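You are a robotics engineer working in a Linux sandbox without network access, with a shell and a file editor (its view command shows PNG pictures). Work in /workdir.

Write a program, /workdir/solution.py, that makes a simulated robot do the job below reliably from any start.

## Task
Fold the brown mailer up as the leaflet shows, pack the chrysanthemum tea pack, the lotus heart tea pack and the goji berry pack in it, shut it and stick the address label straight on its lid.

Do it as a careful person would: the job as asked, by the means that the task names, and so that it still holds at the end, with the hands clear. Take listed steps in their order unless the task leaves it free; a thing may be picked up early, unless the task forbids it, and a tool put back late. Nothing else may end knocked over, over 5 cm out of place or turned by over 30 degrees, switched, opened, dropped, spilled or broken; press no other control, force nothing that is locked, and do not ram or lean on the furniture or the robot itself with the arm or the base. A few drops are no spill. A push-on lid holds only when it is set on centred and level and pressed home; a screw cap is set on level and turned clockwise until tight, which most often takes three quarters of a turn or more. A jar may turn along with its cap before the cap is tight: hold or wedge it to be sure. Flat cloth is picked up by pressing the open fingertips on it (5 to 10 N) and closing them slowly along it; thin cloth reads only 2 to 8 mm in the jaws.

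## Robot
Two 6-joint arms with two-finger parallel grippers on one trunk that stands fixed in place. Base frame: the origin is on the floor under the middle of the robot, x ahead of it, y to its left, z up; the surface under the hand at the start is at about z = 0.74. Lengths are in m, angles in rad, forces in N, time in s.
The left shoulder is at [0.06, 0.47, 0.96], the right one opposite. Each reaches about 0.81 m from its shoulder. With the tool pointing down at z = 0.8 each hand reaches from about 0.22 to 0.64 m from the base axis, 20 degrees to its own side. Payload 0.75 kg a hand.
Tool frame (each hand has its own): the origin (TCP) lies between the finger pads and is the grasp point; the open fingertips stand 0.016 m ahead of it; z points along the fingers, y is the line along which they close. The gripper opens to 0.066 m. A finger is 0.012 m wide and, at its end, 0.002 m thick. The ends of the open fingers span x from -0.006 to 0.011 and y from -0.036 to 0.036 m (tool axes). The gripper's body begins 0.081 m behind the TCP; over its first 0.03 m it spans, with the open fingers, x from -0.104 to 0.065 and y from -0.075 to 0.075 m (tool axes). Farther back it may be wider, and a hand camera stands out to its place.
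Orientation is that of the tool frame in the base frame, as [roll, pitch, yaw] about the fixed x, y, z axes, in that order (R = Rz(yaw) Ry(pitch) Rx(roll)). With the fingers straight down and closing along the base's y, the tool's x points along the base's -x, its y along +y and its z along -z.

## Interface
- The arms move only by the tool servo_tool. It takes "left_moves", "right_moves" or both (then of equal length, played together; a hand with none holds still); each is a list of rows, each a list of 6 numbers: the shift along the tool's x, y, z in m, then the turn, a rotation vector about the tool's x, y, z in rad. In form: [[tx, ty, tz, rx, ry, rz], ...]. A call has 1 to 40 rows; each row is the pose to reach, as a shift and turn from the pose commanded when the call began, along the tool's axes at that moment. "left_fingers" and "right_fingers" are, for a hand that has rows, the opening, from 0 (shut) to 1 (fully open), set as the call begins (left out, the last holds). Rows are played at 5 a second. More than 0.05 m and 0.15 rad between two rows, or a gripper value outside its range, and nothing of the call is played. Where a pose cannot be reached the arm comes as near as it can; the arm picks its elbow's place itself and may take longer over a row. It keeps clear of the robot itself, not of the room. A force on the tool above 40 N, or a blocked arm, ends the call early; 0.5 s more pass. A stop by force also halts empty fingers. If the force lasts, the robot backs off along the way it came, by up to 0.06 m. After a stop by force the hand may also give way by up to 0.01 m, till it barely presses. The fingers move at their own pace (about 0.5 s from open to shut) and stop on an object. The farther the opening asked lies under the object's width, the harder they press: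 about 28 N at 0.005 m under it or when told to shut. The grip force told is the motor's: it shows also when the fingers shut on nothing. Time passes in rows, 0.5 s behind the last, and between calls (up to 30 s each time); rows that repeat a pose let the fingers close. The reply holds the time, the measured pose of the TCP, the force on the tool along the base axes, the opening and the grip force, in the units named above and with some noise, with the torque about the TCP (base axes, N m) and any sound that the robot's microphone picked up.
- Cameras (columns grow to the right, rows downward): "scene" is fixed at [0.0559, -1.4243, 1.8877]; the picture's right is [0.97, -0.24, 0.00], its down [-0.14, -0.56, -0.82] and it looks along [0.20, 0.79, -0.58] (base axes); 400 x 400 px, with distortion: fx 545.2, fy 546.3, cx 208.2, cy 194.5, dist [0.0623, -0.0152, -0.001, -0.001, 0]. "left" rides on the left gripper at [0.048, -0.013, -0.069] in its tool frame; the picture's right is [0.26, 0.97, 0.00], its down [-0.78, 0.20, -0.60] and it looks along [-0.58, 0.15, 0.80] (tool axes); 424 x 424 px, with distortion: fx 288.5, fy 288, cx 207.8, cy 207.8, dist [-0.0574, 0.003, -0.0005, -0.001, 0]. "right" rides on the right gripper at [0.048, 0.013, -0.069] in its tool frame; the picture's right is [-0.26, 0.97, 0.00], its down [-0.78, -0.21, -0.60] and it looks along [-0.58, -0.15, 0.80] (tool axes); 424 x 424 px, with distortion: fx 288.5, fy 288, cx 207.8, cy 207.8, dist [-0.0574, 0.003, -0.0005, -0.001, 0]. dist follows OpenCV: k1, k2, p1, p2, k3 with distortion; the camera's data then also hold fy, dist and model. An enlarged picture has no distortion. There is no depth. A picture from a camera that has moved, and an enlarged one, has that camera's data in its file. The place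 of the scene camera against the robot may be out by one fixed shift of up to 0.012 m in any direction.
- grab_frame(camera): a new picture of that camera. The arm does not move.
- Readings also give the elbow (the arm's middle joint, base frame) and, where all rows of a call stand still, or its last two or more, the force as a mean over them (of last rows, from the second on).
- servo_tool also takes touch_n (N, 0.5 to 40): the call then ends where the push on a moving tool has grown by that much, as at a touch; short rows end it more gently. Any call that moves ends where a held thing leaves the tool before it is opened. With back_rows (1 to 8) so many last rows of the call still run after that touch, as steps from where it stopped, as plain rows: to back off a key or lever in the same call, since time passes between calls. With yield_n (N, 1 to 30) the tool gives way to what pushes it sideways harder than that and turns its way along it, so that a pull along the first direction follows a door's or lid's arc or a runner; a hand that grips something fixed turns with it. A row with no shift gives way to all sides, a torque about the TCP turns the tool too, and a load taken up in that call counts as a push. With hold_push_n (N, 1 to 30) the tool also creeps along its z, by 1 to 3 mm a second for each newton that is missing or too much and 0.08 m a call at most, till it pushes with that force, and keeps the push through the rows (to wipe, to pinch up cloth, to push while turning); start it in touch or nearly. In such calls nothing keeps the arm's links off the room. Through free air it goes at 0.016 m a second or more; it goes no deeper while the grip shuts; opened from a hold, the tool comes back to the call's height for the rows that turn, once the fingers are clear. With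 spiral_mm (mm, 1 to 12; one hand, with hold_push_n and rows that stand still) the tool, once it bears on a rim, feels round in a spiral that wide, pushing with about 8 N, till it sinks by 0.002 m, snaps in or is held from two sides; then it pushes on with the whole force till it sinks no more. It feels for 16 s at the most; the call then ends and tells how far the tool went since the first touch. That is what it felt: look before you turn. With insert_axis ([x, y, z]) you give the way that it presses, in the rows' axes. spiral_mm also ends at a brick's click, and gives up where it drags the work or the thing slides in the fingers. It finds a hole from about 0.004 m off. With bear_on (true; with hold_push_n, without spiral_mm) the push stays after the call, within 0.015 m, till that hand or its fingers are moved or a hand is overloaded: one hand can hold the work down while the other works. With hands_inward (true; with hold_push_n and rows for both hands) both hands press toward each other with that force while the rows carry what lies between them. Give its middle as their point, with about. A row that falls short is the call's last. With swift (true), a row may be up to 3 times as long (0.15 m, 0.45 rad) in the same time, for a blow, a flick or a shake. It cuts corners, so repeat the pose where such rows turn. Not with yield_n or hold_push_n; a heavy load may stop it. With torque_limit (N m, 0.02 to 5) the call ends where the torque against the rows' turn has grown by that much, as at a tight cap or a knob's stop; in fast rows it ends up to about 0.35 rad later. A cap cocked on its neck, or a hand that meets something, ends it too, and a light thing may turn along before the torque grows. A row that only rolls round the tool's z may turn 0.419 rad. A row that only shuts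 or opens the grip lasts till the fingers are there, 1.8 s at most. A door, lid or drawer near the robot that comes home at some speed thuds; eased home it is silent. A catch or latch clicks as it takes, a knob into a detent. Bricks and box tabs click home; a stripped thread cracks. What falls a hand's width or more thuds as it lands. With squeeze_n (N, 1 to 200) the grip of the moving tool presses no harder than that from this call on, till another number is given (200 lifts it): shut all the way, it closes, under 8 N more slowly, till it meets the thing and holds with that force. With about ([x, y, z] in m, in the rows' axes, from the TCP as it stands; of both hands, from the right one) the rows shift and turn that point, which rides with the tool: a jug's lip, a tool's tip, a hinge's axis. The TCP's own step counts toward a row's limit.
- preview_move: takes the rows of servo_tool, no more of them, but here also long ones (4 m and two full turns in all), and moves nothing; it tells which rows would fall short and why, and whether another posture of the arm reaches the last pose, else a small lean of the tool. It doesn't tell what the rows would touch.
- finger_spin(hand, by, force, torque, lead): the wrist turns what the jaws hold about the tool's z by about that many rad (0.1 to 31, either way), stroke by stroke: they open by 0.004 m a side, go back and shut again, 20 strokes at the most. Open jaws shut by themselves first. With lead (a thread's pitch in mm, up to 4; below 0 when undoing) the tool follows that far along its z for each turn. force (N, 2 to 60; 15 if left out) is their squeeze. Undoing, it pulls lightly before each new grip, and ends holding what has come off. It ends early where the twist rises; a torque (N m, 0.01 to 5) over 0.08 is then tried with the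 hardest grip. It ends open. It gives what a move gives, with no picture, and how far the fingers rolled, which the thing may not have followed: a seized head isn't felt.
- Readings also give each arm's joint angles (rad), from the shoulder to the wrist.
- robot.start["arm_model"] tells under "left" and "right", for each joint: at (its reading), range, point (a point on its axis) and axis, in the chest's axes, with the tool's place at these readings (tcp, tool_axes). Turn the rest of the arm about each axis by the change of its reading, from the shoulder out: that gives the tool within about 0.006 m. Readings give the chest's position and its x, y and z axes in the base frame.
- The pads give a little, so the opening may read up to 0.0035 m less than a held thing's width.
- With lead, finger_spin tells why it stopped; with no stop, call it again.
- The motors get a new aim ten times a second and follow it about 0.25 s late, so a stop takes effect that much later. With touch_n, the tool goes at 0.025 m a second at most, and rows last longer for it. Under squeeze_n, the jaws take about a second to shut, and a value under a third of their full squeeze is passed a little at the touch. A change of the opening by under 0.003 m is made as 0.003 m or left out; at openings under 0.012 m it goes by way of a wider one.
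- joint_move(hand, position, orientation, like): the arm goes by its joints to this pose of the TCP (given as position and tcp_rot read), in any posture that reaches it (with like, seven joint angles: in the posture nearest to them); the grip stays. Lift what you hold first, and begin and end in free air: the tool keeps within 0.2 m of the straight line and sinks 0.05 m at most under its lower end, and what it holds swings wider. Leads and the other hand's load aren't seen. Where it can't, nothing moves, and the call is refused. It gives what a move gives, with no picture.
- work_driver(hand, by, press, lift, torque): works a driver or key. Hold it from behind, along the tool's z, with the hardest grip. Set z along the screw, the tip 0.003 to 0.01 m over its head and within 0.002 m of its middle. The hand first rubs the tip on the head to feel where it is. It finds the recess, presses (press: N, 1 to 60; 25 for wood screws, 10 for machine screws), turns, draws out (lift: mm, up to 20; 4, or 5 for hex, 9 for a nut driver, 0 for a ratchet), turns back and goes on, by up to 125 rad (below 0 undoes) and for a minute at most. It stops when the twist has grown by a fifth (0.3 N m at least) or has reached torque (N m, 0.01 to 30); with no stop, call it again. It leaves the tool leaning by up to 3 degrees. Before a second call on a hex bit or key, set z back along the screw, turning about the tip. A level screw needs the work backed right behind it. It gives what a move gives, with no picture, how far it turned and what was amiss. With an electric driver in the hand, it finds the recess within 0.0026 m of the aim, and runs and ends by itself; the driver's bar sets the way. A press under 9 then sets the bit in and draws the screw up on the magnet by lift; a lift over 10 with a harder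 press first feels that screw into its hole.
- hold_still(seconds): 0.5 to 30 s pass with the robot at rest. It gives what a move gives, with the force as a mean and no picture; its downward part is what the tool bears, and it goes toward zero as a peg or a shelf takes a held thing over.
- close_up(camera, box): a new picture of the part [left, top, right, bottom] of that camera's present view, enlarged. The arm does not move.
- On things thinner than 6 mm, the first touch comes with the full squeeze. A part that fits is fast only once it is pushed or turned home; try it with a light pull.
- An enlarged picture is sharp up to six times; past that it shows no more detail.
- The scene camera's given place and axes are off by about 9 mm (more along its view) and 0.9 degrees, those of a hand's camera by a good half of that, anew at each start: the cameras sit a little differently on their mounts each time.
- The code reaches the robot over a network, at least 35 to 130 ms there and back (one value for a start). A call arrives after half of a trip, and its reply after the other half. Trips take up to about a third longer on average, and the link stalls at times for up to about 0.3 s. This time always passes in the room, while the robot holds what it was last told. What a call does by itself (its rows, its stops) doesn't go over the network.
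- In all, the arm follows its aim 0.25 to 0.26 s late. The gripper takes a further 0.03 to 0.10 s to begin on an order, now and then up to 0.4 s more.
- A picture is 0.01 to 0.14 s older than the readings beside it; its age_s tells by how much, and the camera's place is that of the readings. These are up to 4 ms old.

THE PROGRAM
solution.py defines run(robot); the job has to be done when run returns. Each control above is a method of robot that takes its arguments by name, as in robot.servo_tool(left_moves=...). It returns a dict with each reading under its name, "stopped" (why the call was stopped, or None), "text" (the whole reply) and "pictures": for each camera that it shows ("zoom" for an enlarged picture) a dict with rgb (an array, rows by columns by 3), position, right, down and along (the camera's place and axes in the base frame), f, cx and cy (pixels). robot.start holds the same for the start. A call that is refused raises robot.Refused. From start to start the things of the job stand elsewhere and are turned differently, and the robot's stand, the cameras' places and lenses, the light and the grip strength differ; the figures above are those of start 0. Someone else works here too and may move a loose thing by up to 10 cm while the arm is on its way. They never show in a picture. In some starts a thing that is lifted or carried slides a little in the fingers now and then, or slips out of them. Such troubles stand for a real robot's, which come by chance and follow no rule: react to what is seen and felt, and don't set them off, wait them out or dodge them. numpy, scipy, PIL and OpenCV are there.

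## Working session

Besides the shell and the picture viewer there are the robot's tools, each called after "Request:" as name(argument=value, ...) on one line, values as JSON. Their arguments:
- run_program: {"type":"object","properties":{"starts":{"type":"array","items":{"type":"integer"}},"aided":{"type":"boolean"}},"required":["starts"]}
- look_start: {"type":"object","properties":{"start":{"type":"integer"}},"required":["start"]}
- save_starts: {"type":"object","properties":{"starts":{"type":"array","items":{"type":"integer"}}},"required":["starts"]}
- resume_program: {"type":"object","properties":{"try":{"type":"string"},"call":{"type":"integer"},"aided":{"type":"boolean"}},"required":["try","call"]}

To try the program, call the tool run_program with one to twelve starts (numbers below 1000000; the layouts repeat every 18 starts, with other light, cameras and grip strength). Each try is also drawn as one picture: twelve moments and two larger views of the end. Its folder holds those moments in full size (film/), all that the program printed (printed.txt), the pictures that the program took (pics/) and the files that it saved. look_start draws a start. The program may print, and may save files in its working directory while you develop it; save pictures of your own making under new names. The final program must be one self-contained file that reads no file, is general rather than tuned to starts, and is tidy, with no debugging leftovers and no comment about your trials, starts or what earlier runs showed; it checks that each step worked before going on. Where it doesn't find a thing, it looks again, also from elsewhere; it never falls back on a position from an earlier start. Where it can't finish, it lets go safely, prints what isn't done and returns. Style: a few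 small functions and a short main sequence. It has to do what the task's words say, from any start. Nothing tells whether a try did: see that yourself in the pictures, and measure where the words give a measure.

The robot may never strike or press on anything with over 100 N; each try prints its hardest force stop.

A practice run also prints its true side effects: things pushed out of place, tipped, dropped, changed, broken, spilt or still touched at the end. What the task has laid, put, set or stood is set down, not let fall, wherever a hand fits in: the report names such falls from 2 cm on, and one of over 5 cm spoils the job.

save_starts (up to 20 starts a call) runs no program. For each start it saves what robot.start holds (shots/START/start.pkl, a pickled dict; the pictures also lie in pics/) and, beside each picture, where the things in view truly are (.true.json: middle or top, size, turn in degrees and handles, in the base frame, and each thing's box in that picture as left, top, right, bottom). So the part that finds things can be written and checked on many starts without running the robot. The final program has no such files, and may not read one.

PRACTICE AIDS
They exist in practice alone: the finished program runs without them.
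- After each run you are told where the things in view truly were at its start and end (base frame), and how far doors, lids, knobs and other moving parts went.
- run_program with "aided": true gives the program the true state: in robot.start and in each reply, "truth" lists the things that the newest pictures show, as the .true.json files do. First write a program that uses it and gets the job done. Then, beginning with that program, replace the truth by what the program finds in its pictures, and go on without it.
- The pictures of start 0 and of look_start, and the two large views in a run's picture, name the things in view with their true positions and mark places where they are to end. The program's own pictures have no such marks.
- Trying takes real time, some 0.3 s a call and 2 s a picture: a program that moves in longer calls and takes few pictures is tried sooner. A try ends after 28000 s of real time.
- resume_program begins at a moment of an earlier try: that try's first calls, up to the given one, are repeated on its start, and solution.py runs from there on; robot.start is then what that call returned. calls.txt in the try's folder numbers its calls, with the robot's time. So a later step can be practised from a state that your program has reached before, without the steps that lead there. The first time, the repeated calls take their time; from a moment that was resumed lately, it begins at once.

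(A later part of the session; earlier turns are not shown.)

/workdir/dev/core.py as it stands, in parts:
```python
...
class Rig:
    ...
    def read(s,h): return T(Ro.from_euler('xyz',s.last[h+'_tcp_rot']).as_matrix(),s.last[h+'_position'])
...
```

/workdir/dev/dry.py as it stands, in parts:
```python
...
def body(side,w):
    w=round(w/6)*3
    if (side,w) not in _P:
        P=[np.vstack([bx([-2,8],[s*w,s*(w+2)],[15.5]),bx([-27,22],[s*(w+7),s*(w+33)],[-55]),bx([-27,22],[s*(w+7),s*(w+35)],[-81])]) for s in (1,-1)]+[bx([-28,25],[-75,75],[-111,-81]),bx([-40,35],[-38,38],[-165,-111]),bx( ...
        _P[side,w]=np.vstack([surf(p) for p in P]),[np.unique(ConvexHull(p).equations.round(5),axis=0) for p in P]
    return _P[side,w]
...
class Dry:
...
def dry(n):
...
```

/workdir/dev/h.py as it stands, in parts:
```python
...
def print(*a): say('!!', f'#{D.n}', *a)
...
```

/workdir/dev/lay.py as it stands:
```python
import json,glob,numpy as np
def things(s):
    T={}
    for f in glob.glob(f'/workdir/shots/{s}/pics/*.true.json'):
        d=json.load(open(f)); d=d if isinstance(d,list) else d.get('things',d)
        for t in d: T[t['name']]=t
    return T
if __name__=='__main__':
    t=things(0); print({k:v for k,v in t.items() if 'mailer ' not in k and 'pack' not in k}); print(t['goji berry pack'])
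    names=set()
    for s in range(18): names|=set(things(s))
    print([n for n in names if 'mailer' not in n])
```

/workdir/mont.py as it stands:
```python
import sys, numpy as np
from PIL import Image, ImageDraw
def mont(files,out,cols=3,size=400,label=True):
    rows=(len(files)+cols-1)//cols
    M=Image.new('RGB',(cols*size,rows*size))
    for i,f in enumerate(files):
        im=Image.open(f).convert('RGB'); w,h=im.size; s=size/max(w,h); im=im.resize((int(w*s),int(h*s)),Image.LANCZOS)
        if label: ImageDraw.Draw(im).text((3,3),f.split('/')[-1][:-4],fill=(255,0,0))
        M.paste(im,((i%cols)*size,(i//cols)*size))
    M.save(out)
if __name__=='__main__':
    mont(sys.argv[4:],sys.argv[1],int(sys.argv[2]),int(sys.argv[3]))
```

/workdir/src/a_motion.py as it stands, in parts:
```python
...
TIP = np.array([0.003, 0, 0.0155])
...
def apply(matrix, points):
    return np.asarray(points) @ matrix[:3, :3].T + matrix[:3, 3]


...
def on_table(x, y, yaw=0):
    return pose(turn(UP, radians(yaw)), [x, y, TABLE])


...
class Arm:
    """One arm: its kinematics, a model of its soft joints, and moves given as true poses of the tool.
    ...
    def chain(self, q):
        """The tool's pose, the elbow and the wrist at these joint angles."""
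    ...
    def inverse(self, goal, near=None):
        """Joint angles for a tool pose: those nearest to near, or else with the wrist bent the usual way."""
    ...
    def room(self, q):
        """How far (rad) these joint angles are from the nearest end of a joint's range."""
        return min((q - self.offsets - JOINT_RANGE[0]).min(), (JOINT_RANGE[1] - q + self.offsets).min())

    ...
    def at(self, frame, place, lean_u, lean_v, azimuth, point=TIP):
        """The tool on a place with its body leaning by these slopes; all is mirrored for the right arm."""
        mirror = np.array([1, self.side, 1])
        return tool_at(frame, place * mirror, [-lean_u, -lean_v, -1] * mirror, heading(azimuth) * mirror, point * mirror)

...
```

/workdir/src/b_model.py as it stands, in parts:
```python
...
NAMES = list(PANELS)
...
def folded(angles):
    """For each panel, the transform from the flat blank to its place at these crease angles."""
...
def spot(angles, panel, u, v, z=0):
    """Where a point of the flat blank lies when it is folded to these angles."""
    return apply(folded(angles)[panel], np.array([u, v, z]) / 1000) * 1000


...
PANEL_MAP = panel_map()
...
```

Request:
run_program(starts=[0,3,7,16], aided=true)

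```text
start 0: the program ran to its end; ended at 731 s after 463 calls; force stops 0; side effects: none; picture: runs/066_start0/film.png
truly, at the start (base frame, m): brown mailer middle [0.306, -0.049, 0.741], turned -76.0 degrees; chrysanthemum tea pack middle [0.338, 0.32, 0.756], turned -82.0 degrees; brown mailer inside top [0.309, -0.048, 0.743], turned -76.0 degrees; lotus heart tea pack middle [0.426, 0.327, 0.756], turned -89.0 degrees; goji berry pack middle [0.514, 0.334, 0.756], turned -83.0 degrees; address label middle [0.323, -0.41, 0.815], turned -99.0 degrees; tea board middle [0.426, 0.327, 0.744], turned -85.0 degrees; brown mailer front wall middle [0.217, -0.072, 0.741], turned to 0.0 degrees (shut 90.0, open 0.0); brown mailer left lid wing middle [0.454, 0.104, 0.741], turned to 0.0 degrees (shut 90.0, open 0.0); brown mailer left back ear middle [0.363, 0.091, 0.741], turned to 0.0 degrees (shut 90.0, open 0.0); brown mailer left inner wall middle [0.255, 0.147, 0.742], turned to -0.0 degrees (shut 90.0, open 0.0); brown mailer back wall middle [0.394, -0.026, 0.741], turned to -0.0 degrees (shut 90.0, open 0.0); brown mailer right outer wall middle [0.338, -0.176, 0.741], turned to 0.0 degrees (shut 90.0, open 0.0); brown mailer right front ear middle [0.248, -0.189, 0.741], turned to -0.0 degrees (shut 90.0, open 0.0); brown mailer left wall top middle [0.264, 0.113, 0.742], turned to -0.0 degrees (shut 90.0, open 0.0); brown mailer left outer wall middle [0.273, 0.078, 0.741], turned to 0.0 degrees (shut 90.0, open 0.0)
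truly, at the end (base frame, m): brown mailer middle [0.333, -0.022, 0.741], turned -86.0 degrees; chrysanthemum tea pack middle [0.338, 0.32, 0.756], turned -82.0 degrees; brown mailer inside top [0.337, -0.022, 0.743], turned -86.0 degrees; lotus heart tea pack middle [0.426, 0.327, 0.756], turned -89.0 degrees; goji berry pack middle [0.514, 0.334, 0.756], turned -83.0 degrees; address label middle [0.323, -0.41, 0.815], turned -99.0 degrees; brown mailer right front ear middle [0.274, -0.147, 0.772], turned to -8.4 degrees (shut 90.0, open 0.0); brown mailer front wall middle [0.269, -0.026, 0.773], turned to 81.7 degrees (shut 90.0, open 0.0); brown mailer right lid wing middle [0.426, -0.127, 0.861], turned to 1.2 degrees (shut 90.0, open 0.0); brown mailer lid middle [0.419, -0.016, 0.861], turned to -0.5 degrees (shut 90.0, open 0.0); brown mailer right outer wall middle [0.342, -0.153, 0.742], turned to 0.4 degrees (shut 90.0, open 0.0); brown mailer right back ear middle [0.409, -0.138, 0.771], turned to -5.8 degrees (shut 90.0, open 0.0); brown mailer back wall middle [0.399, -0.017, 0.773], turned to 77.1 degrees (shut 90.0, open 0.0); brown mailer right wall top middle [0.344, -0.188, 0.742], turned to -0.1 degrees (shut 90.0, open 0.0); brown mailer tuck flap middle [0.439, -0.015, 0.945], turned to -0.4 degrees (shut 90.0, open 0.0); brown mailer left inner wall middle [0.321, 0.14, 0.784], turned to 65.8 degrees (shut 90.0, open 0.0)
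truly, parts that move: brown mailer front wall turns from 90 (shut) to 0 (open) degrees: 0 at the start, 0 to 144.3 on the way, 81.7 at the end; brown mailer left lid wing turns from 90 (shut) to 0 (open) degrees: 0 at the start, -0.1 to 35.2 on the way, 34.8 at the end; brown mailer left back ear turns from 90 (shut) to 0 (open) degrees: 0 at the start, -24.3 to 128.8 on the way, 72.2 at the end; brown mailer left inner wall turns from 90 (shut) to 0 (open) degrees: -0 at the start, -0.2 to 113.7 on the way, 65.8 at the end; brown mailer back wall turns from 90 (shut) to 0 (open) degrees: -0 at the start, -0 to 146.7 on the way, 77.1 at the end; brown mailer right outer wall turns from 90 (shut) to 0 (open) degrees: 0 at the start, 0 to 1 on the way, 0.4 at the end; brown mailer right front ear turns from 90 (shut) to 0 (open) degrees: -0 at the start, -21.7 to -0 on the way, -8.4 at the end; brown mailer left wall top turns from 90 (shut) to 0 (open) degrees: -0 at the start, -0.3 to 60.6 on the way, 28.1 at the end

start 3: the program ran to its end; ended at 365 s after 242 calls; force stops 0; side effects: none; picture: runs/066_start3/film.png
truly, at the start (base frame, m): brown mailer middle [0.328, -0.001, 0.741], turned -94.0 degrees; chrysanthemum tea pack middle [0.521, 0.203, 0.756], turned -4.0 degrees; brown mailer inside top [0.332, -0.001, 0.743], turned -94.0 degrees; lotus heart tea pack middle [0.532, 0.29, 0.756], turned -11.0 degrees; goji berry pack middle [0.543, 0.378, 0.756], turned -5.0 degrees; address label middle [0.382, -0.39, 0.815], turned -79.0 degrees; brown mailer left inner wall middle [0.34, 0.201, 0.742], turned to -0.0 degrees (shut 90.0, open 0.0); brown mailer left wall top middle [0.338, 0.165, 0.742], turned to -0.0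 degrees (shut 90.0, open 0.0); brown mailer left outer wall middle [0.336, 0.13, 0.741], turned to 0.0 degrees (shut 90.0, open 0.0); brown mailer right front ear middle [0.23, -0.117, 0.741], turned to -0.0 degrees (shut 90.0, open 0.0); brown mailer right outer wall middle [0.32, -0.132, 0.741], turned to 0.0 degrees (shut 90.0, open 0.0); brown mailer front wall middle [0.237, 0.005, 0.741], turned to 0.0 degrees (shut 90.0, open 0.0); brown mailer right wall top middle [0.318, -0.168, 0.741], turned to -0.0 degrees (shut 90.0, open 0.0); brown mailer left back ear middle [0.425, 0.114, 0.741], turned to 0.0 degrees (shut 90.0, open 0.0); brown mailer left front ear middle [0.245, 0.125, 0.741], turned to -0.0 degrees (shut 90.0, open 0.0); brown mailer right inner wall middle [0.316, -0.203, 0.741], turned to -0.0 degrees (shut 90.0, open 0.0)
truly, at the end (base frame, m): brown mailer middle [0.389, -0.025, 0.741], turned -77.0 degrees; chrysanthemum tea pack middle [0.521, 0.203, 0.756], turned -4.0 degrees; brown mailer inside top [0.393, -0.024, 0.743], turned -77.0 degrees; lotus heart tea pack middle [0.532, 0.29, 0.756], turned -11.0 degrees; goji berry pack middle [0.543, 0.378, 0.756], turned -5.0 degrees; address label middle [0.382, -0.39, 0.815], turned -79.0 degrees; brown mailer back wall middle [0.47, -0.006, 0.763], turned to 40.7 degrees (shut 90.0, open 0.0); brown mailer left lid wing middle [0.512, 0.118, 0.821], turned to -0.0 degrees (shut 90.0, open 0.0); brown mailer lid middle [0.537, 0.01, 0.821], turned to -0.4 degrees (shut 90.0, open 0.0); brown mailer left back ear middle [0.442, 0.112, 0.762], turned to 0.0 degrees (shut 90.0, open 0.0); brown mailer left outer wall middle [0.359, 0.103, 0.742], turned to 0.0 degrees (shut 90.0, open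 0.0); brown mailer left wall top middle [0.351, 0.138, 0.742], turned to -0.0 degrees (shut 90.0, open 0.0); brown mailer tuck flap middle [0.601, 0.025, 0.877], turned to 0.3 degrees (shut 90.0, open 0.0); brown mailer front wall middle [0.3, -0.046, 0.743], turned to 2.5 degrees (shut 90.0, open 0.0); brown mailer left front ear middle [0.273, 0.072, 0.743], turned to 0.0 degrees (shut 90.0, open 0.0); brown mailer left inner wall middle [0.343, 0.172, 0.742], turned to 0.1 degrees (shut 90.0, open 0.0)
truly, parts that move: brown mailer left inner wall turns from 90 (shut) to 0 (open) degrees: -0 at the start, -0 to 0.1 on the way, 0.1 at the end; brown mailer left wall top turns from 90 (shut) to 0 (open) degrees: -0 at the start, -0.1 to 0.3 on the way, -0 at the end; brown mailer left outer wall turns from 90 (shut) to 0 (open) degrees: 0 at the start, 0 to 0.1 on the way, 0 at the end; brown mailer right front ear turns from 90 (shut) to 0 (open) degrees: -0 at the start, -0 to -0 on the way, 0 at the end; brown mailer right outer wall turns from 90 (shut) to 0 (open) degrees: 0 at the start, 0 to 0.1 on the way, 0 at the end; brown mailer front wall turns from 90 (shut) to 0 (open) degrees: 0 at the start, 0 to 2.5 on the way, 2.5 at the end; brown mailer right wall top turns from 90 (shut) to 0 (open) degrees: -0 at the start, -0.2 to 0.2 on the way, -0.2 at the end; brown mailer left back ear turns from 90 (shut) to 0 (open) degrees: 0 at the start, 0 to 0 on the way, 0 at the end

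start 7: the program ran to its end; ended at 389 s after 247 calls; force stops 0; side effects: none; picture: runs/066_start7/film.png
truly, at the start (base frame, m): brown mailer middle [0.302, 0.036, 0.741], turned -68.0 degrees; chrysanthemum tea pack middle [0.364, 0.433, 0.756], turned -93.0 degrees; brown mailer inside top [0.305, 0.038, 0.743], turned -68.0 degrees; lotus heart tea pack middle [0.451, 0.423, 0.756], turned -101.0 degrees; goji berry pack middle [0.538, 0.413, 0.756], turned -94.0 degrees; address label middle [0.371, -0.346, 0.815], turned -102.0 degrees; brown mailer front wall middle [0.217, 0.002, 0.741], turned to -0.0 degrees (shut 90.0, open 0.0); brown mailer right outer wall middle [0.35, -0.086, 0.741], turned to 0.0 degrees (shut 90.0, open 0.0); brown mailer right front ear middle [0.263, -0.11, 0.741], turned to -0.0 degrees (shut 90.0, open 0.0); brown mailer back wall middle [0.387, 0.07, 0.741], turned to 0.0 degrees (shut 90.0, open 0.0); brown mailer right wall top middle [0.363, -0.119, 0.741], turned to -0.0 degrees (shut 90.0, open 0.0); brown mailer right back ear middle [0.43, -0.043, 0.741], turned to 0.0 degrees (shut 90.0, open 0.0); brown mailer right inner wall middle [0.376, -0.152, 0.741], turned to -0.0 degrees (shut 90.0, open 0.0); brown mailer left outer wall middle [0.253, 0.158, 0.741], turned to 0.0 degrees (shut 90.0, open 0.0); brown mailer left front ear middle [0.173, 0.115, 0.741], turned to -0.0 degrees (shut 90.0, open 0.0); brown mailer left back ear middle [0.34, 0.182, 0.741], turned to 0.0 degrees (shut 90.0, open 0.0)
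truly, at the end (base frame, m): brown mailer middle [0.392, -0.012, 0.741], turned -76.0 degrees; chrysanthemum tea pack middle [0.364, 0.433, 0.756], turned -93.0 degrees; brown mailer inside top [0.396, -0.011, 0.743], turned -76.0 degrees; lotus heart tea pack middle [0.451, 0.423, 0.756], turned -101.0 degrees; goji berry pack middle [0.538, 0.413, 0.756], turned -94.0 degrees; address label middle [0.371, -0.346, 0.815], turned -102.0 degrees; brown mailer left lid wing middle [0.512, 0.132, 0.823], turned to -0.0 degrees (shut 90.0, open 0.0); brown mailer lid middle [0.538, 0.024, 0.823], turned to -0.2 degrees (shut 90.0, open 0.0); brown mailer back wall middle [0.473, 0.008, 0.763], turned to 41.6 degrees (shut 90.0, open 0.0); brown mailer left back ear middle [0.442, 0.125, 0.762], turned to 0.0 degrees (shut 90.0, open 0.0); brown mailer left outer wall middle [0.36, 0.115, 0.742], turned to 0.0 degrees (shut 90.0, open 0.0); brown mailer left wall top middle [0.351, 0.15, 0.742], turned to -0.0 degrees (shut 90.0, open 0.0); brown mailer tuck flap middle [0.601, 0.04, 0.88], turned to -0.0 degrees (shut 90.0, open 0.0); brown mailer front wall middle [0.303, -0.034, 0.742], turned to 0.0 degrees (shut 90.0, open 0.0); brown mailer left front ear middle [0.275, 0.084, 0.742], turned to 0.0 degrees (shut 90.0, open 0.0); brown mailer left inner wall middle [0.343, 0.184, 0.742], turned to 0.1 degrees (shut 90.0, open 0.0)
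truly, parts that move: brown mailer front wall turns from 90 (shut) to 0 (open) degrees: -0 at the start, -0 to 0.3 on the way, 0 at the end; brown mailer right outer wall turns from 90 (shut) to 0 (open) degrees: 0 at the start, 0 to 0.1 on the way, 0.1 at the end; brown mailer right front ear turns from 90 (shut) to 0 (open) degrees: -0 at the start, -0 to -0 on the way, 0 at the end; brown mailer back wall turns from 90 (shut) to 0 (open) degrees: 0 at the start, 0 to 94.8 on the way, 41.6 at the end; brown mailer right wall top turns from 90 (shut) to 0 (open) degrees: -0 at the start, -0.1 to 0.2 on the way, -0.1 at the end; brown mailer right back ear turns from 90 (shut) to 0 (open) degrees: 0 at the start, 0 to 0 on the way, -0 at the end; brown mailer right inner wall turns from 90 (shut) to 0 (open) degrees: -0 at the start, -0 to 0.1 on the way, 0.1 at the end; brown mailer left outer wall turns from 90 (shut) to 0 (open) degrees: 0 at the start, 0 to 0.1 on the way, 0 at the end

start 16: the program ran to its end; ended at 487 s after 320 calls; force stops 1, the hardest at 40 N; side effects: none; picture: runs/066_start16/film.png
truly, at the start (base frame, m): brown mailer middle [0.361, -0.053, 0.741], turned -77.0 degrees; chrysanthemum tea pack middle [0.546, 0.426, 0.756], turned 129.0 degrees; brown mailer inside top [0.365, -0.052, 0.743], turned -77.0 degrees; lotus heart tea pack middle [0.476, 0.374, 0.756], turned 122.0 degrees; goji berry pack middle [0.405, 0.322, 0.756], turned 128.0 degrees; address label middle [0.403, -0.399, 0.815], turned -58.0 degrees; tea board middle [0.476, 0.374, 0.744], turned 126.0 degrees; brown mailer front wall middle [0.272, -0.073, 0.741], turned to 0.0 degrees (shut 90.0, open 0.0); brown mailer right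 front ear middle [0.3, -0.191, 0.741], turned to -0.0 degrees (shut 90.0, open 0.0); brown mailer left front ear middle [0.246, 0.045, 0.741], turned to -0.0 degrees (shut 90.0, open 0.0); brown mailer right outer wall middle [0.39, -0.181, 0.741], turned to 0.0 degrees (shut 90.0, open 0.0); brown mailer left inner wall middle [0.316, 0.144, 0.742], turned to -0.0 degrees (shut 90.0, open 0.0); brown mailer left outer wall middle [0.332, 0.075, 0.741], turned to 0.0 degrees (shut 90.0, open 0.0); brown mailer back wall middle [0.45, -0.033, 0.741], turned to -0.0 degrees (shut 90.0, open 0.0); brown mailer left lid wing middle [0.513, 0.096, 0.741], turned to 0.0 degrees (shut 90.0, open 0.0); brown mailer right wall top middle [0.398, -0.216, 0.741], turned to -0.0 degrees (shut 90.0, open 0.0)
truly, at the end (base frame, m): brown mailer middle [0.403, -0.022, 0.741], turned -83.0 degrees; chrysanthemum tea pack middle [0.546, 0.426, 0.756], turned 129.0 degrees; brown mailer inside top [0.407, -0.021, 0.743], turned -83.0 degrees; lotus heart tea pack middle [0.476, 0.374, 0.756], turned 122.0 degrees; goji berry pack middle [0.405, 0.322, 0.756], turned 128.0 degrees; address label middle [0.403, -0.399, 0.815], turned -58.0 degrees; brown mailer lid middle [0.553, -0.002, 0.822], turned to -0.2 degrees (shut 90.0, open 0.0); brown mailer left lid wing middle [0.54, 0.108, 0.822], turned to -0.1 degrees (shut 90.0, open 0.0); brown mailer back wall middle [0.486, -0.011, 0.763], turned to 41.1 degrees (shut 90.0, open 0.0); brown mailer left back ear middle [0.469, 0.109, 0.762], turned to -0.0 degrees (shut 90.0, open 0.0); brown mailer tuck flap middle [0.618, 0.006, 0.878], turned to -0.2 degrees (shut 90.0, open 0.0); brown mailer left outer wall middle [0.386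, 0.108, 0.742], turned to 0.0 degrees (shut 90.0, open 0.0); brown mailer right front ear middle [0.33, -0.154, 0.742], turned to 0.0 degrees (shut 90.0, open 0.0); brown mailer left wall top middle [0.382, 0.144, 0.742], turned to -0.1 degrees (shut 90.0, open 0.0); brown mailer right lid wing middle [0.568, -0.113, 0.823], turned to 1.1 degrees (shut 90.0, open 0.0); brown mailer front wall middle [0.313, -0.034, 0.742], turned to 0.1 degrees (shut 90.0, open 0.0)
truly, parts that move: brown mailer front wall turns from 90 (shut) to 0 (open) degrees: 0 at the start, 0 to 0.2 on the way, 0.1 at the end; brown mailer right front ear turns from 90 (shut) to 0 (open) degrees: -0 at the start, -0 to -0 on the way, 0 at the end; brown mailer left front ear turns from 90 (shut) to 0 (open) degrees: -0 at the start, -0 to -0 on the way, 0 at the end; brown mailer right outer wall turns from 90 (shut) to 0 (open) degrees: 0 at the start, 0 to 0.1 on the way, 0.1 at the end; brown mailer left inner wall turns from 90 (shut) to 0 (open) degrees: -0 at the start, -0 to 0.2 on the way, 0.1 at the end; brown mailer left outer wall turns from 90 (shut) to 0 (open) degrees: 0 at the start, 0 to 0.1 on the way, 0 at the end; brown mailer back wall turns from 90 (shut) to 0 (open) degrees: -0 at the start, -0 to 94.7 on the way, 41.1 at the end; brown mailer left lid wing turns from 90 (shut) to 0 (open) degrees: 0 at the start, -0.1 to 0 on the way, -0.1 at the end
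```

```bash
cd /workdir; for s in 0 3 7 16; do echo "== $s"; cat runs/066_start$s/log.txt; done
```

```text
== 0
cal [-1 -0 -0] at [305.3 -49.3] 14 [ 20  10  -7 -40 -18  12] [-12   5   0   8  25  -5]
survey_packs @27 t30
  packs [-1 3 -1] [0 2 -1] [1 1 -1]
survey_label @34 t40
  label [-0 -2 -0]
lift_lid @44 t52
.lift the lid @44 t52
  #47 q0.26 mv[-2 0 -0] err[-2 0 -0]  F6
  #61 q0.26 mv[3 -3 2] err[-1 0 -1]  F15
  #68 q0.25 mv[1 -0 -0] err[-0 -0 -1]  F18
  #81 q0.27 mv[1 1 0] err[1 0 -1] back=4/3 lid=-1 F20
  #94 q0.25 mv[-0 0 -0] err[1 1 -1] back=45/42 lid=-3 F20
fold_front @97 t137
.lift the front wall @97 t137
  #100 q0.25 mv[-1 0 -0] err[1 -1 -1]  F6
  #119 q0.29 mv[-9 -1 -1] err[0 -1 -0]  F18
  #127 q0.27 mv[0 -1 0] err[-0 -1 -0]  F25
!! #132 lift the front wall: joint_move was refused: it found no way there; nothing moved
  #143 q0.30 mv[1 1 0] err[-0 -0 -0] front=1/0 F23
  #146 q0.29 mv[-0 -1 -0] err[-1 -1 -0]  F5
  #153 q0.27 mv[0 -0 0] err[-0 -1 -0]  F26
  #166 q0.30 mv[10 1 2] err[1 -1 -0] front=1/0 F29
  #179 q0.29 mv[6 0 2] err[0 -0 -0] front=3/1 F27
  #193 q0.31 mv[3 -1 2] err[1 -1 -1] front=35/35 F27
.fold the front wall @194 t278
  #211 q0.31 mv[2 0 -0] err[2 -0 -1] front=84/84 F27
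fold_back @214 t312
.fold the back wall @214 t312
  #217 q0.29 mv[-5 -1 0] err[2 -0 -1]  F6
  #232 q0.30 mv[6 -2 2] err[1 -0 -1]  F16
  #240 q0.28 mv[2 1 0] err[3 0 -1]  F29
  #260 q0.31 mv[-9 1 -1] err[1 -0 -0] back=84 lid=-0 F30
carry_box @261 t379
fold_side @261 t379
.fold the left front ear @261 t379
  #268 q0.27 mv[5 -1 0] err[-1 -2 -0]  F14
  #283 q0.30 mv[1 1 0] err[1 -0 -1] LFE=90/90 F13
.fold the left back ear @284 t423
  #300 q0.27 mv[5 -6 -4] err[0 -0 -1] back=70/69 LBE=73/73 F13
.set the back wall upright @301 t458
  #311 q0.27 mv[-0 -0 0] err[-0 -1 -0] back=79/77 F13
  #321 q0.26 mv[-1 0 0] err[-0 -1 0] back=85/83 F13
.lift the left side @322 t513
  #334 q0.26 mv[-5 -0 1] err[1 -1 -0] LO=46 LI=2/2 F13
.roll the left side in @335 t539
  #377 q0.16 mv[-8 5 4] err[0 -2 -1] LO=46 LT=10 LI=24 F32
  #417 q0.27 mv[-1 -1 -2] err[-0 1 -0] LO=8 LT=53 LI=43 F20
  #459 q0.15 mv[0 -1 -0] err[-0 -1 -1] LFE=81/11 LO=32 LT=27 LI=6 F21
!! #463 Stopped: could not roll the left side in. Not done: fold the mailer, pack the teas, shut the lid, stick the label on.
end t 731.3 calls 463
== 3
cal [7 6 1] at [335.3   4. ] -3 [ -8   5  -8 -13   5  17] [  5   6  -3  21 -63  -6]
survey_packs @27 t30
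  packs [1 -1 -2] [1 -2 -1] [2 -3 -1]
survey_label @34 t40
  label [-3 -1 -1]
lift_lid @44 t52
.lift the lid @44 t52
  #47 q0.35 mv[-1 0 -0] err[-1 0 -0]  F7
  #61 q0.35 mv[2 3 0] err[-0 1 0]  F15
  #68 q0.38 mv[2 -2 0] err[1 -1 -1]  F20
  #83 q0.34 mv[0 1 0] err[1 0 -1] back=7/7 lid=-2 F21
  #97 q0.31 mv[-0 -0 0] err[0 0 -1] back=42/42 lid=0 F21
fold_front @100 t139
.lift the front wall @100 t139
  #103 q0.29 mv[-1 1 -0] err[-0 0 -0]  F6
  #118 q0.31 mv[-1 1 -0] err[1 -0 -0]  F19
  #125 q0.37 mv[1 -1 0] err[0 -1 0]  F27
  #138 q0.37 mv[6 2 2] err[0 -0 0] front=0/0 F26
  #150 q0.37 mv[5 0 2] err[0 -0 -0] front=1/0 F26
  #163 q0.37 mv[8 -0 3] err[0 0 -0] front=0/0 F26
  #177 q0.37 mv[2 -0 1] err[0 0 -0] front=0/0 F26
  #190 q0.37 mv[4 -1 2] err[0 -0 -1] front=1/0 F26
  #202 q0.37 mv[3 -0 2] err[1 -0 -0] front=0/0 F27
  #216 q0.38 mv[5 -0 1] err[0 -1 0] front=0/0 F27
  #225 q0.38 mv[-5 -1 0] err[1 -1 -1]  F28
  #238 q0.38 mv[4 1 2] err[0 0 -0] front=3/2 F27
!! #242 Stopped: could not lift the front wall. Not done: fold the mailer, pack the teas, shut the lid, stick the label on.
end t 365.2 calls 242
== 7
cal [-4 -1 -1] at [298.9  33.9] 21 [ 17   9  -6 -22  -7 -17] [ 13   4   0 -56  27  51]
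survey_packs @27 t31
  packs [-1 -2 180] [0 -3 -179] [1 -3 180]
survey_label @34 t42
  label [4 1 0]
lift_lid @44 t54
.lift the lid @44 t54
  #47 q0.29 mv[-1 -1 -0] err[-1 -1 -0]  F6
  #62 q0.30 mv[1 4 3] err[0 -0 0]  F14
  #68 q0.30 mv[1 -2 0] err[1 -2 0]  F20
  #83 q0.30 mv[-0 1 0] err[1 -1 0] back=5/5 lid=-1 F21
  #97 q0.28 mv[-1 -0 0] err[1 -1 0] back=44/43 lid=-1 F19
fold_front @100 t146
.lift the front wall @100 t146
  #103 q0.27 mv[-0 1 -0] err[1 -1 0]  F6
  #121 q0.29 mv[-4 -0 1] err[1 -0 0]  F16
  #128 q0.30 mv[0 -2 0] err[1 -2 1]  F28
  #143 q0.33 mv[7 1 2] err[1 -1 1] front=1/0 F28
  #158 q0.33 mv[6 1 2] err[1 0 1] front=1/0 F28
  #171 q0.33 mv[7 -1 2] err[1 0 -0] front=1/0 F27
  #183 q0.33 mv[2 -0 1] err[1 -0 1] front=1/0 F27
  #196 q0.34 mv[4 -0 2] err[1 0 0] front=1/0 F27
  #208 q0.35 mv[2 -1 1] err[0 -0 0] front=1/0 F27
  #221 q0.35 mv[5 -0 2] err[1 -1 0] front=0/0 F27
  #230 q0.33 mv[-6 -1 0] err[-0 -1 1]  F26
  #243 q0.35 mv[2 1 1] err[1 -0 0] front=1/-0 F27
!! #247 Stopped: could not lift the front wall. Not done: fold the mailer, pack the teas, shut the lid, stick the label on.
end t 388.6 calls 247
== 16
cal [-2 -1 -1] at [359.2 -54.6] 12 [ -2   3  -2  15  -2 -14] [ -2   5  -5  -6  25 -23]
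survey_packs @27 t31
  packs [2 1 -179] [1 2 -179] [1 1 180]
survey_label @34 t41
  label [2 -0 -2]
lift_lid @44 t54
.lift the lid @44 t54
  #47 q0.31 mv[-0 -0 -0] err[-0 -0 -0]  F6
  #63 q0.26 mv[5 -4 2] err[-1 -1 0]  F17
  #69 q0.27 mv[0 -0 0] err[-1 -0 0]  F20
  #83 q0.28 mv[1 0 -0] err[1 -0 0] back=0/-0 lid=-0 F19
  #96 q0.28 mv[0 -0 -0] err[-0 -0 0] back=0/-0 lid=0 F20
  #111 q0.28 mv[-1 0 -0] err[0 -0 0] back=3/2 lid=-0 F20
  #125 q0.25 mv[0 -0 0] err[0 -0 0] back=42/42 lid=1 F18
fold_front @128 t198
.lift the front wall @128 t198
  #131 q0.23 mv[-1 -0 -0] err[-0 -1 0]  F5
  #147 q0.31 mv[-15 -1 3] err[1 0 -0]  F17
  #166 q0.31 mv[-2 0 0] err[0 -0 -0]  F17
  #174 q0.31 mv[1 -1 0] err[-0 -1 0]  F29
  #189 q0.34 mv[7 1 2] err[-0 0 0] front=1/0 F30
  #203 q0.33 mv[5 -0 2] err[0 0 -0] front=1/-0 F27
!! #208 lift the front wall: stopped in row 9 (left hand): the force on the tool passed its limit at 40 N (the readings are from after the stop); the commanded pose is now the measured one
  #219 q0.34 mv[5 0 2] err[0 1 0] front=1/0 F26
  #222 q0.32 mv[-0 -1 -0] err[0 0 0]  F5
  #241 q0.31 mv[8 0 2] err[0 0 -0]  F12
  #252 q0.31 mv[-1 0 0] err[-0 0 -0]  F29
  #265 q0.33 mv[0 1 0] err[-0 0 0] front=1/0 F28
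  #278 q0.33 mv[1 0 1] err[0 0 0] front=0/-0 F29
  #290 q0.33 mv[1 0 1] err[-1 1 -0] front=1/0 F31
  #304 q0.33 mv[6 -0 2] err[-0 1 0] front=1/0 F31
  #316 q0.33 mv[1 -0 0] err[0 1 1] front=1/0 F32
!! #320 Stopped: could not lift the front wall. Not done: fold the mailer, pack the teas, shut the lid, stick the label on.
end t 487.4 calls 320
```

```bash
cd /workdir/runs/066_start0; grep -E "^(13[0-3]|28[5-9]|29[0-6]|30[2-7]|32[3-9]|330|33[6-9]|3[4-6][0-9]|37[0-3]) " trace.txt | cut -c1-150; stat -c '%y %n' solution.py log.txt ../066_start*/log.txt | cut -c12-19,36-; grep -E "^ *(13[0-2])\b" calls.txt | cut -c1-250
```

```text
130 trim<prise r[-98 -21 12] F[-2 -6 2] w66 box[0 1 0]
131 prise<stroke r[-97 -20 10] F[-2 -5 2] w66 box[0 1 0]
133 back_off<achieve l[30 21 7] F[ 0 -1 -3] w10 box[1 1 0]
285 fold_back_ear<action l[ 92 170 149] F[-5 2 1] w0 box[-1 0 1]
286 fold_back_ear<action l[ 98 135 46] F[-4 2 2] w0 box[-1 0 1]
287 fold_back_ear<action l[ 94 130 32] F[ 2 -1 1] w0 box[-1 0 1]
288 fold_back_ear<action l[42 62 43] F[-2 4 3] w0 box[5 -6 -3] LW=35 LBE=126 back=70
289 crease<fold_back_ear l[43 61 43] F[-4 4 2] w0 box[5 -6 -3]
290 crease<fold_back_ear l[43 61 43] F[-4 4 2] w0 box[5 -6 -3]
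291 crease<fold_back_ear l[43 60 43] F[-4 5 2] w0 box[5 -6 -3]
292 crease<fold_back_ear l[42 59 43] F[-2 2 2] w0 box[5 -6 -3]
293 crease<fold_back_ear l[42 59 43] F[-2 2 3] w0 box[5 -6 -3]
294 crease<fold_back_ear l[42 59 43] F[-4 4 1] w0 box[5 -6 -3]
295 fold_back_ear<action l[ 1 163 155] F[ 3 -4 -2] w0 box[5 -6 -3] LBE=73
296 park<look l[-98 172 199] F[ 0 0 -4] w66 box[5 -6 -3]
302 right_back_wall<action l[ 30 222 133] F[-5 0 1] w0 box[-0 0 1]
303 right_back_wall<action l[131 129 112] F[-6 3 1] w0 box[-0 0 1]
304 right_back_wall<action l[ 66 129 134] F[ 7 -2 -2] w0 box[-0 0 1] back=77
305 wait<right_back_wall r[-62 -35 38] F[ 2 -2 11] w2 box[-0 1 1]
306 right_back_wall<action l[ 33 221 132] F[ 5 -2 -2] w0 box[-0 1 1]
307 park<look l[-110 164 199] F[ 3 -5 0] w66 box[-0 1 1]
323 lift_side<lift l[-20 217 140] F[1 0 2] w50 box[0 1 -0]
324 lift_side<lift r[-32 -36 98] F[-6 -5 0] w2 box[-1 3 3] tilt31 back=76 RBE=-5
325 lift_side<lift l[-19 202 37] F[-2 12 2] w51 box[1 -3 3] tilt32 back=73
326 lift_side<lift l[-20 184 52] F[-1 2 -4] w50 r[-65 -36 39] F[ 2 1 12] w2 box[-5 1 2] front=89 LI=10 LT=12 LO=16
327 lift_side<lift l[ -3 71 124] F[-4 5 1] w50 box[-6 1 2] LBE=88 LI=6 LT=8 LO=87
328 wait<lift_side r[-66 -36 38] F[2 2 8] w2 box[-6 1 2]
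329 lift_side<lift l[ -5 179 158] F[ 2 -2 -3] w50 box[-6 1 2] LI=2 LT=2
330 park<look l[-105 167 200] F[ 2 -4 1] w66 box[-6 1 2]
336 roll_side<roll l[ -4 218 150] F[-2 3 1] w20 box[-1 1 0]
337 roll_side<roll l[ -5 217 76] F[ 0 -1 2] w20 box[-1 1 0] LBE=73 LO=46
338 roll_side<roll l[ -6 135 113] F[-3 5 0] w20 box[-1 1 0] LBE=85 LI=4 LT=4 LO=79
339 roll_side<roll l[ -5 133 112] F[-2 2 2] w20 box[-1 1 0]
340 grip<roll_side l[ -5 133 111] F[-4 5 1] w66 box[-1 1 0] LBE=89 LO=88
341 roll_side<roll l[ -5 120 112] F[-2 7 0] w66 box[-1 1 0] LBE=91 LI=8 LT=9 LO=90
342 roll_side<roll l[-5 97 98] F[-2 7 2] w66 box[-1 1 0] LBE=94 LI=14 LT=36
343 roll_side<roll l[-4 84 74] F[-3 6 4] w66 box[-1 1 0] LBE=100 LI=23 LT=61
344 roll_side<roll l[-3 76 57] F[-2 6 4] w56 box[-1 1 0] LBE=96 LI=65 LT=46
345 roll_side<roll l[-4 75 40] F[ 1 -4 8] w52 box[-1 1 0] LBE=93 LI=92 LT=37
346 roll_side<roll l[-3 77 34] F[-6 4 23] w43 box[-2 1 0] LBE=90 LI=107 LT=29
347 roll_side<roll l[-6 81 36] F[ 2 -11 5] w41 box[-3 3 1]
348 roll_side<roll l[-6 81 35] F[-2 -7 19] w40 box[-3 3 1]
349 roll_side<roll l[-6 81 34] F[-5 -2 27] w38 box[-3 3 1]
350 roll_side<roll l[-6 82 31] F[-5 -2 31] w37 box[-3 3 1] LT=32
351 roll_side<roll l[-8 85 33] F[ 0 -7 -1] w42 box[-6 5 3] LI=107
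352 roll_side<roll l[-8 86 34] F[ 2 -8 1] w36 box[-5 5 3] LI=110
353 roll_side<roll l[-7 86 34] F[-4 0 18] w35 box[-5 5 3]
354 roll_side<roll l[-7 86 32] F[-5 0 24] w33 box[-5 5 3]
355 roll_side<roll l[-7 87 29] F[-5 0 26] w32 box[-5 5 3] LT=38
356 roll_side<roll l[-8 88 35] F[ 0 -4 -3] w35 box[-6 6 3] LI=108
357 roll_side<roll l[-6 89 37] F[ 2 -5 -1] w27 box[-5 5 2] tilt1 LI=112
358 roll_side<roll l[-4 90 35] F[-2 0 19] w26 box[-5 5 2]
359 roll_side<roll l[-4 90 34] F[-2 0 21] w24 box[-5 5 2] LT=43
360 roll_side<roll l[-5 91 31] F[-2 0 22] w23 box[-5 5 2] LT=46
361 roll_side<roll l[-8 92 36] F[-1 -2 0] w25 box[-6 6 3] tilt3 front=91 LI=111
362 roll_side<roll l[-4 96 90] F[-1 1 -3] w26 box[-6 5 3] front=89 LBE=80 LI=70 LT=30 LO=57
363 seat_side<roll l[-2 92 90] F[-4 6 1] w0 box[-6 5 3] LBE=76 LI=67 LO=46
364 touch_down<seat_side l[-3 92 79] F[ 0 -1 3] w0 box[-6 5 3]
365 touch_down<seat_side l[-2 93 63] F[ 0 -1 1] w0 box[-6 5 3] LBE=73 LO=39
366 bear<touch_down l[-5 97 53] F[ 1 -1 2] w0 box[-6 5 3] LO=35
367 bear<touch_down l[ -7 103 44] F[1 1 2] w0 box[-6 5 3] tilt1 LI=76 LO=26
368 bear<touch_down l[ -8 109 35] F[ 3 -1 4] w0 box[-6 5 3] tilt1 LI=81 LT=32 LO=18
369 bear<touch_down l[-12 115 23] F[4 0 4] w0 box[-7 5 3] tilt2 front=92 LI=88 LT=34 LO=7 LFE=98
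370 bear<touch_down l[-14 120 16] F[ 5 -2 7] w0 box[-8 6 3] tilt2 LI=96 LT=30 LO=0 LFE=101
371 bear<touch_down l[-16 121 13] F[ 7 -5 12] w0 box[-9 7 4] front=90 LI=107 LT=19 LFE=104
372 rise<seat_side l[ 1 92 128] F[ 1 0 -4] w0 box[-9 6 4] LI=67 LO=14 LFE=90
373 park<look l[-101 168 200] F[ 3 -5 1] w66 box[-8 6 4]
20:00:37 solution.py
20:27:52 log.txt
20:27:52 ../066_start0/log.txt
20:16:09 ../066_start16/log.txt
20:12:19 ../066_start3/log.txt
20:13:17 ../066_start7/log.txt
130 174.2 s servo_tool
131 175.2 s servo_tool
132 177.0 s servo_tool
```

View /workdir/runs/066_start0/film.png

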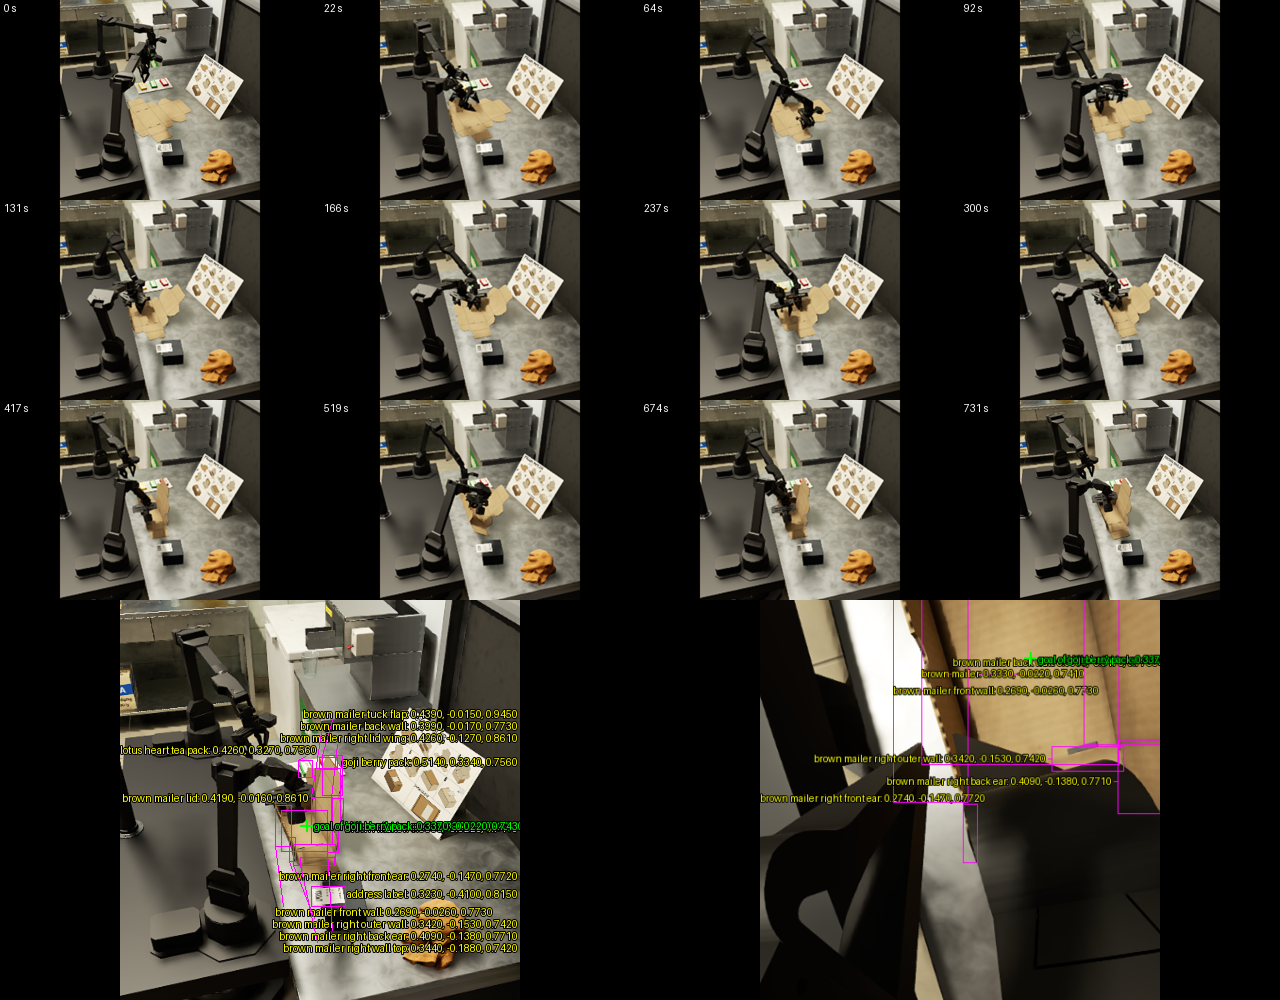

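```bash
cd /workdir/runs/066_start0; grep -E "LW=" trace.txt | cut -c1-150; grep -E "^(19[5-9]|20[0-8]|24[1-9]|25[0-6]|26[2-9]|27[0-9]|31[2-7]) " trace.txt | grep -v "^[0-9]* crease" | cut -c1-150; cd /workdir; python3 mont.py pics/a.png 4 330 $(ls runs/066_start0/pics/*.png | awk -F/ '{n=$4+0; if (n>=257 && n<=283 || n>=298 && n<=300) print}')
```

```text
288 fold_back_ear<action l[42 62 43] F[-2 4 3] w0 box[5 -6 -3] LW=35 LBE=126 back=70
195 overfold_front<overfold r[-121 -55 79] F[-3 -4 2] w0 box[-1 1 1]
196 overfold_front<overfold r[-127 -27 20] F[-2 -5 2] w0 box[-1 1 1]
197 overfold_front<overfold r[-20 -32 37] F[-11 -9 12] w0 box[-1 1 1] front=142 RFE=-12 LFE=-12
206 overfold_front<overfold r[-65 -32 112] F[ 0 -2 -4] w0 box[-1 1 1] front=84 RFE=-8 LFE=-8
207 park<look r[-114 -159 198] F[3 5 0] w66 box[-1 1 1]
208 views<look r[ -17 -247 162] F[-5 -4 -2] w66 box[-1 1 1]
241 overfold_back<fold r[ 195 -117 151] F[-9 -4 -2] w0 box[-3 -0 1]
242 overfold_back<fold r[198 -88 102] F[12 6 1] w0 box[-4 -0 1]
243 overfold_back<fold r[ 14 -19 39] F[8 3 5] w0 box[-7 -0 -0] LBE=-2 back=137 RBE=-2 lid=1
252 overfold_back<fold r[ 107 -218 146] F[ 8 3 -2] w0 box[-8 -0 -1] LBE=-8 RBE=-8
253 rise<fold l[ -2 191 106] F[ 0 0 -3] w66 box[-9 1 -1]
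254 park<look l[-96 173 201] F[ 0 -1 -4] w66 r[-105 -167 199] F[2 5 1] w66 box[-9 1 -1]
255 views<look l[ 12 251 158] F[-5 4 -1] w66 r[ 0 -247 162] F[-5 -3 -1] w66 box[-9 1 -1]
262 clamp<action r[-66 -39 112] F[-3 -5 1] w24 box[-1 0 0] back=82
263 clamp<action r[-57 -36 39] F[-3 -4 3] w24 box[-1 0 0]
264 grip<clamp r[-55 -34 40] F[-1 -2 1] w2 box[5 2 0] front=89 back=81
265 clamp<action r[-54 -35 39] F[-1 -2 6] w2 box[6 0 0]
266 bear<clamp r[-54 -35 39] F[ 1 0 14] w2 box[6 1 0]
267 park<look l[-97 170 200] F[ 3 -5 0] w66 box[6 1 0]
269 fold_front_ear<action l[-63 133 134] F[-2 4 0] w44 box[1 2 0]
270 fold_front_ear<action l[-59 134 29] F[ 1 -2 2] w44 box[1 2 0]
271 fold_front_ear<action l[ 1 98 32] F[-4 7 1] w44 box[1 2 0] LFE=100
272 wait<fold_front_ear r[-60 -34 39] F[ 1 0 12] w2 box[1 2 0] LFE=102
273 fold_front_ear<action l[ -9 132 96] F[ 3 -5 -2] w44 box[1 2 0] LFE=55
274 fold_front_ear<action l[-81 137 42] F[ 0 -1 3] w66 box[1 2 0]
275 fold_front_ear<action l[-60 76 41] F[-3 7 0] w66 box[1 2 0] LFE=129
276 fold_front_ear<action l[-53 63 38] F[-3 5 2] w22 box[1 2 0] LFE=157
277 wait<fold_front_ear r[-60 -34 39] F[ 0 0 11] w2 box[1 2 0]
278 fold_front_ear<action l[-45 63 111] F[ 0 1 -2] w66 box[-0 2 1] LFE=91
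279 park<look l[-99 171 199] F[ 3 -5 0] w66 box[-0 2 1]
312 right_back_wall<action l[ 30 221 133] F[-5 1 2] w0 box[-1 1 0]
313 right_back_wall<action l[116 129 122] F[-6 2 1] w0 box[-1 1 0]
314 right_back_wall<action l[ 52 129 134] F[ 5 -2 -2] w0 box[-1 1 0] back=84
315 wait<right_back_wall r[-62 -34 38] F[ 1 -1 12] w2 box[-1 1 0]
316 right_back_wall<action l[ 32 221 135] F[ 5 0 -2] w0 box[-1 1 0]
317 park<look l[-108 165 200] F[ 2 -5 1] w66 box[-1 1 0]
```

View /workdir/pics/a.png

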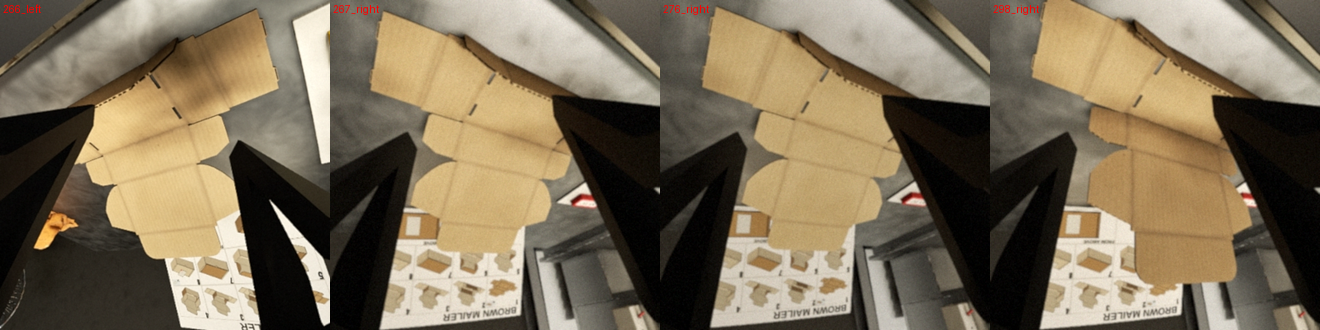

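```bash
cd /workdir/dev; cat > clr.py <<'E'
"""clearance helper: gaps(arm, M, opening, place, angles)"""
exec(open('/workdir/dev/dry.py').read().split("if __name__")[0])
FINE={n:np.c_[np.argwhere(PANEL_MAP[::2,::2]==i)[:,::-1]*2-320,np.full((PANEL_MAP[::2,::2]==i).sum(),1.5)]/1000 for i,n in enumerate(NAMES)}
def sh(n): return ''.join(w[0] for w in n.split()).upper() if ' ' in n else n
def gaps(a,M,w,B,angles,lim=10,other=None,skip=()):
    F=folded(angles); out=[]; W,E=body(a.side,w); W=apply(M,W)
    for n in NAMES:
        if n in skip: continue
        Q=apply(inv(M)@B@F[n],FINE[n]); d=np.array([(Q@e[:,:3].T+e[:,3]).max(1).min() for e in E])*1000-1.5
        if d.min()<lim: out.append(f"{'f+ f- rail body wrist D405 cam'.split()[d.argmin()]}-{sh(n)}:{d.min():.0f}")
    p=(np.maximum(W[:,0]-.16,W[:,2]-.833)+.015*(body(a.side,w)[0][:,0]<-.041)).min()*1000-12
    if p<lim: out.append(f'plat:{p:.0f}')
    far=norm(W-apply(M,TIP),axis=1)>.06
    if W[far,2].min()<.755: out.append(f'table:{W[far,2].min()*1000-740:.0f}')
    if other:
        o,Mo,wo=other; Wo=apply(inv(Mo),W); d=min((Wo@e[:,:3].T+e[:,3]).max(1).min() for e in body(o.side,wo)[1])*1000
        if d<lim+10: out.append(f'hands:{d:.0f}')
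    try:
        q=a.inverse(M); r=(0.604-norm(a.chain(q)[2]-a.shoulder))*1000
        if r<20: out.append(f'reach:{r:.0f}')
        if a.room(q)<.12 or q[4]<.25: out.append(f'q{q.round(1)}')
    except Trouble: out.append('OUT')
    return ' '.join(out)
g=Dry(3); g.arms=L,R=Arm(g,'left',1),Arm(g,'right',-1); L.other,R.other=R,L
E
cat > t.py <<'E'
exec(open('/workdir/dev/clr.py').read())
B=on_table(.33,-.015)
for wall,used in ((82,82),(70,82)):
  for key in ((-25,46,34),(0, 44, 34), (15,43,33),(30, 42, 32),(45,42,32,.05), (60, 42, 32, 0), (90, 42, 34, -0.1, 10), (120, 42, 36, -0.2, 15),(155, 42, 38, -0.35, 20)):
    def finger(angle, length, height, lean_u=0.1, azimuth=0):
        return L.at(B, spot({'back': used, 'left back ear': angle}, 'left back ear', 59 + height, 95 + length, -4), lean_u, 1.1, azimuth)
    print(wall,key,gaps(L,finger(*key),0,B,{'back':wall,'front':90,'left front ear':90,'left back ear':key[0]},12,(R,R.at(B,[-59,40,35],0,.45,-90),2)))
E
python3 t.py
```

```text
82 (-25, 46, 34) f+-LBE:-4 rail-LW:9
82 (0, 44, 34) f+-LBE:-4
82 (15, 43, 33) f+-LBE:-5 rail-LW:11
82 (30, 42, 32) f+-LBE:-3 rail-LW:8
82 (45, 42, 32, 0.05) f+-LBE:-1
82 (60, 42, 32, 0) f+-LBE:0
82 (90, 42, 34, -0.1, 10) f+-LBE:2
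82 (120, 42, 36, -0.2, 15) f--LFE:11 f+-LBE:1
82 (155, 42, 38, -0.35, 20) f--LFE:11 f+-LBE:-0 cam-LW:6
70 (-25, 46, 34) f+-LBE:-3 rail-LW:12
70 (0, 44, 34) f--LBE:-4
70 (15, 43, 33) f+-LBE:-5
70 (30, 42, 32) f+-LBE:-5
70 (45, 42, 32, 0.05) f+-LBE:-4
70 (60, 42, 32, 0) f+-LBE:-2
70 (90, 42, 34, -0.1, 10) f+-LBE:2
70 (120, 42, 36, -0.2, 15) f--LFE:11 f+-LBE:4
70 (155, 42, 38, -0.35, 20) f--LFE:11 f+-LBE:5 cam-LW:8
```

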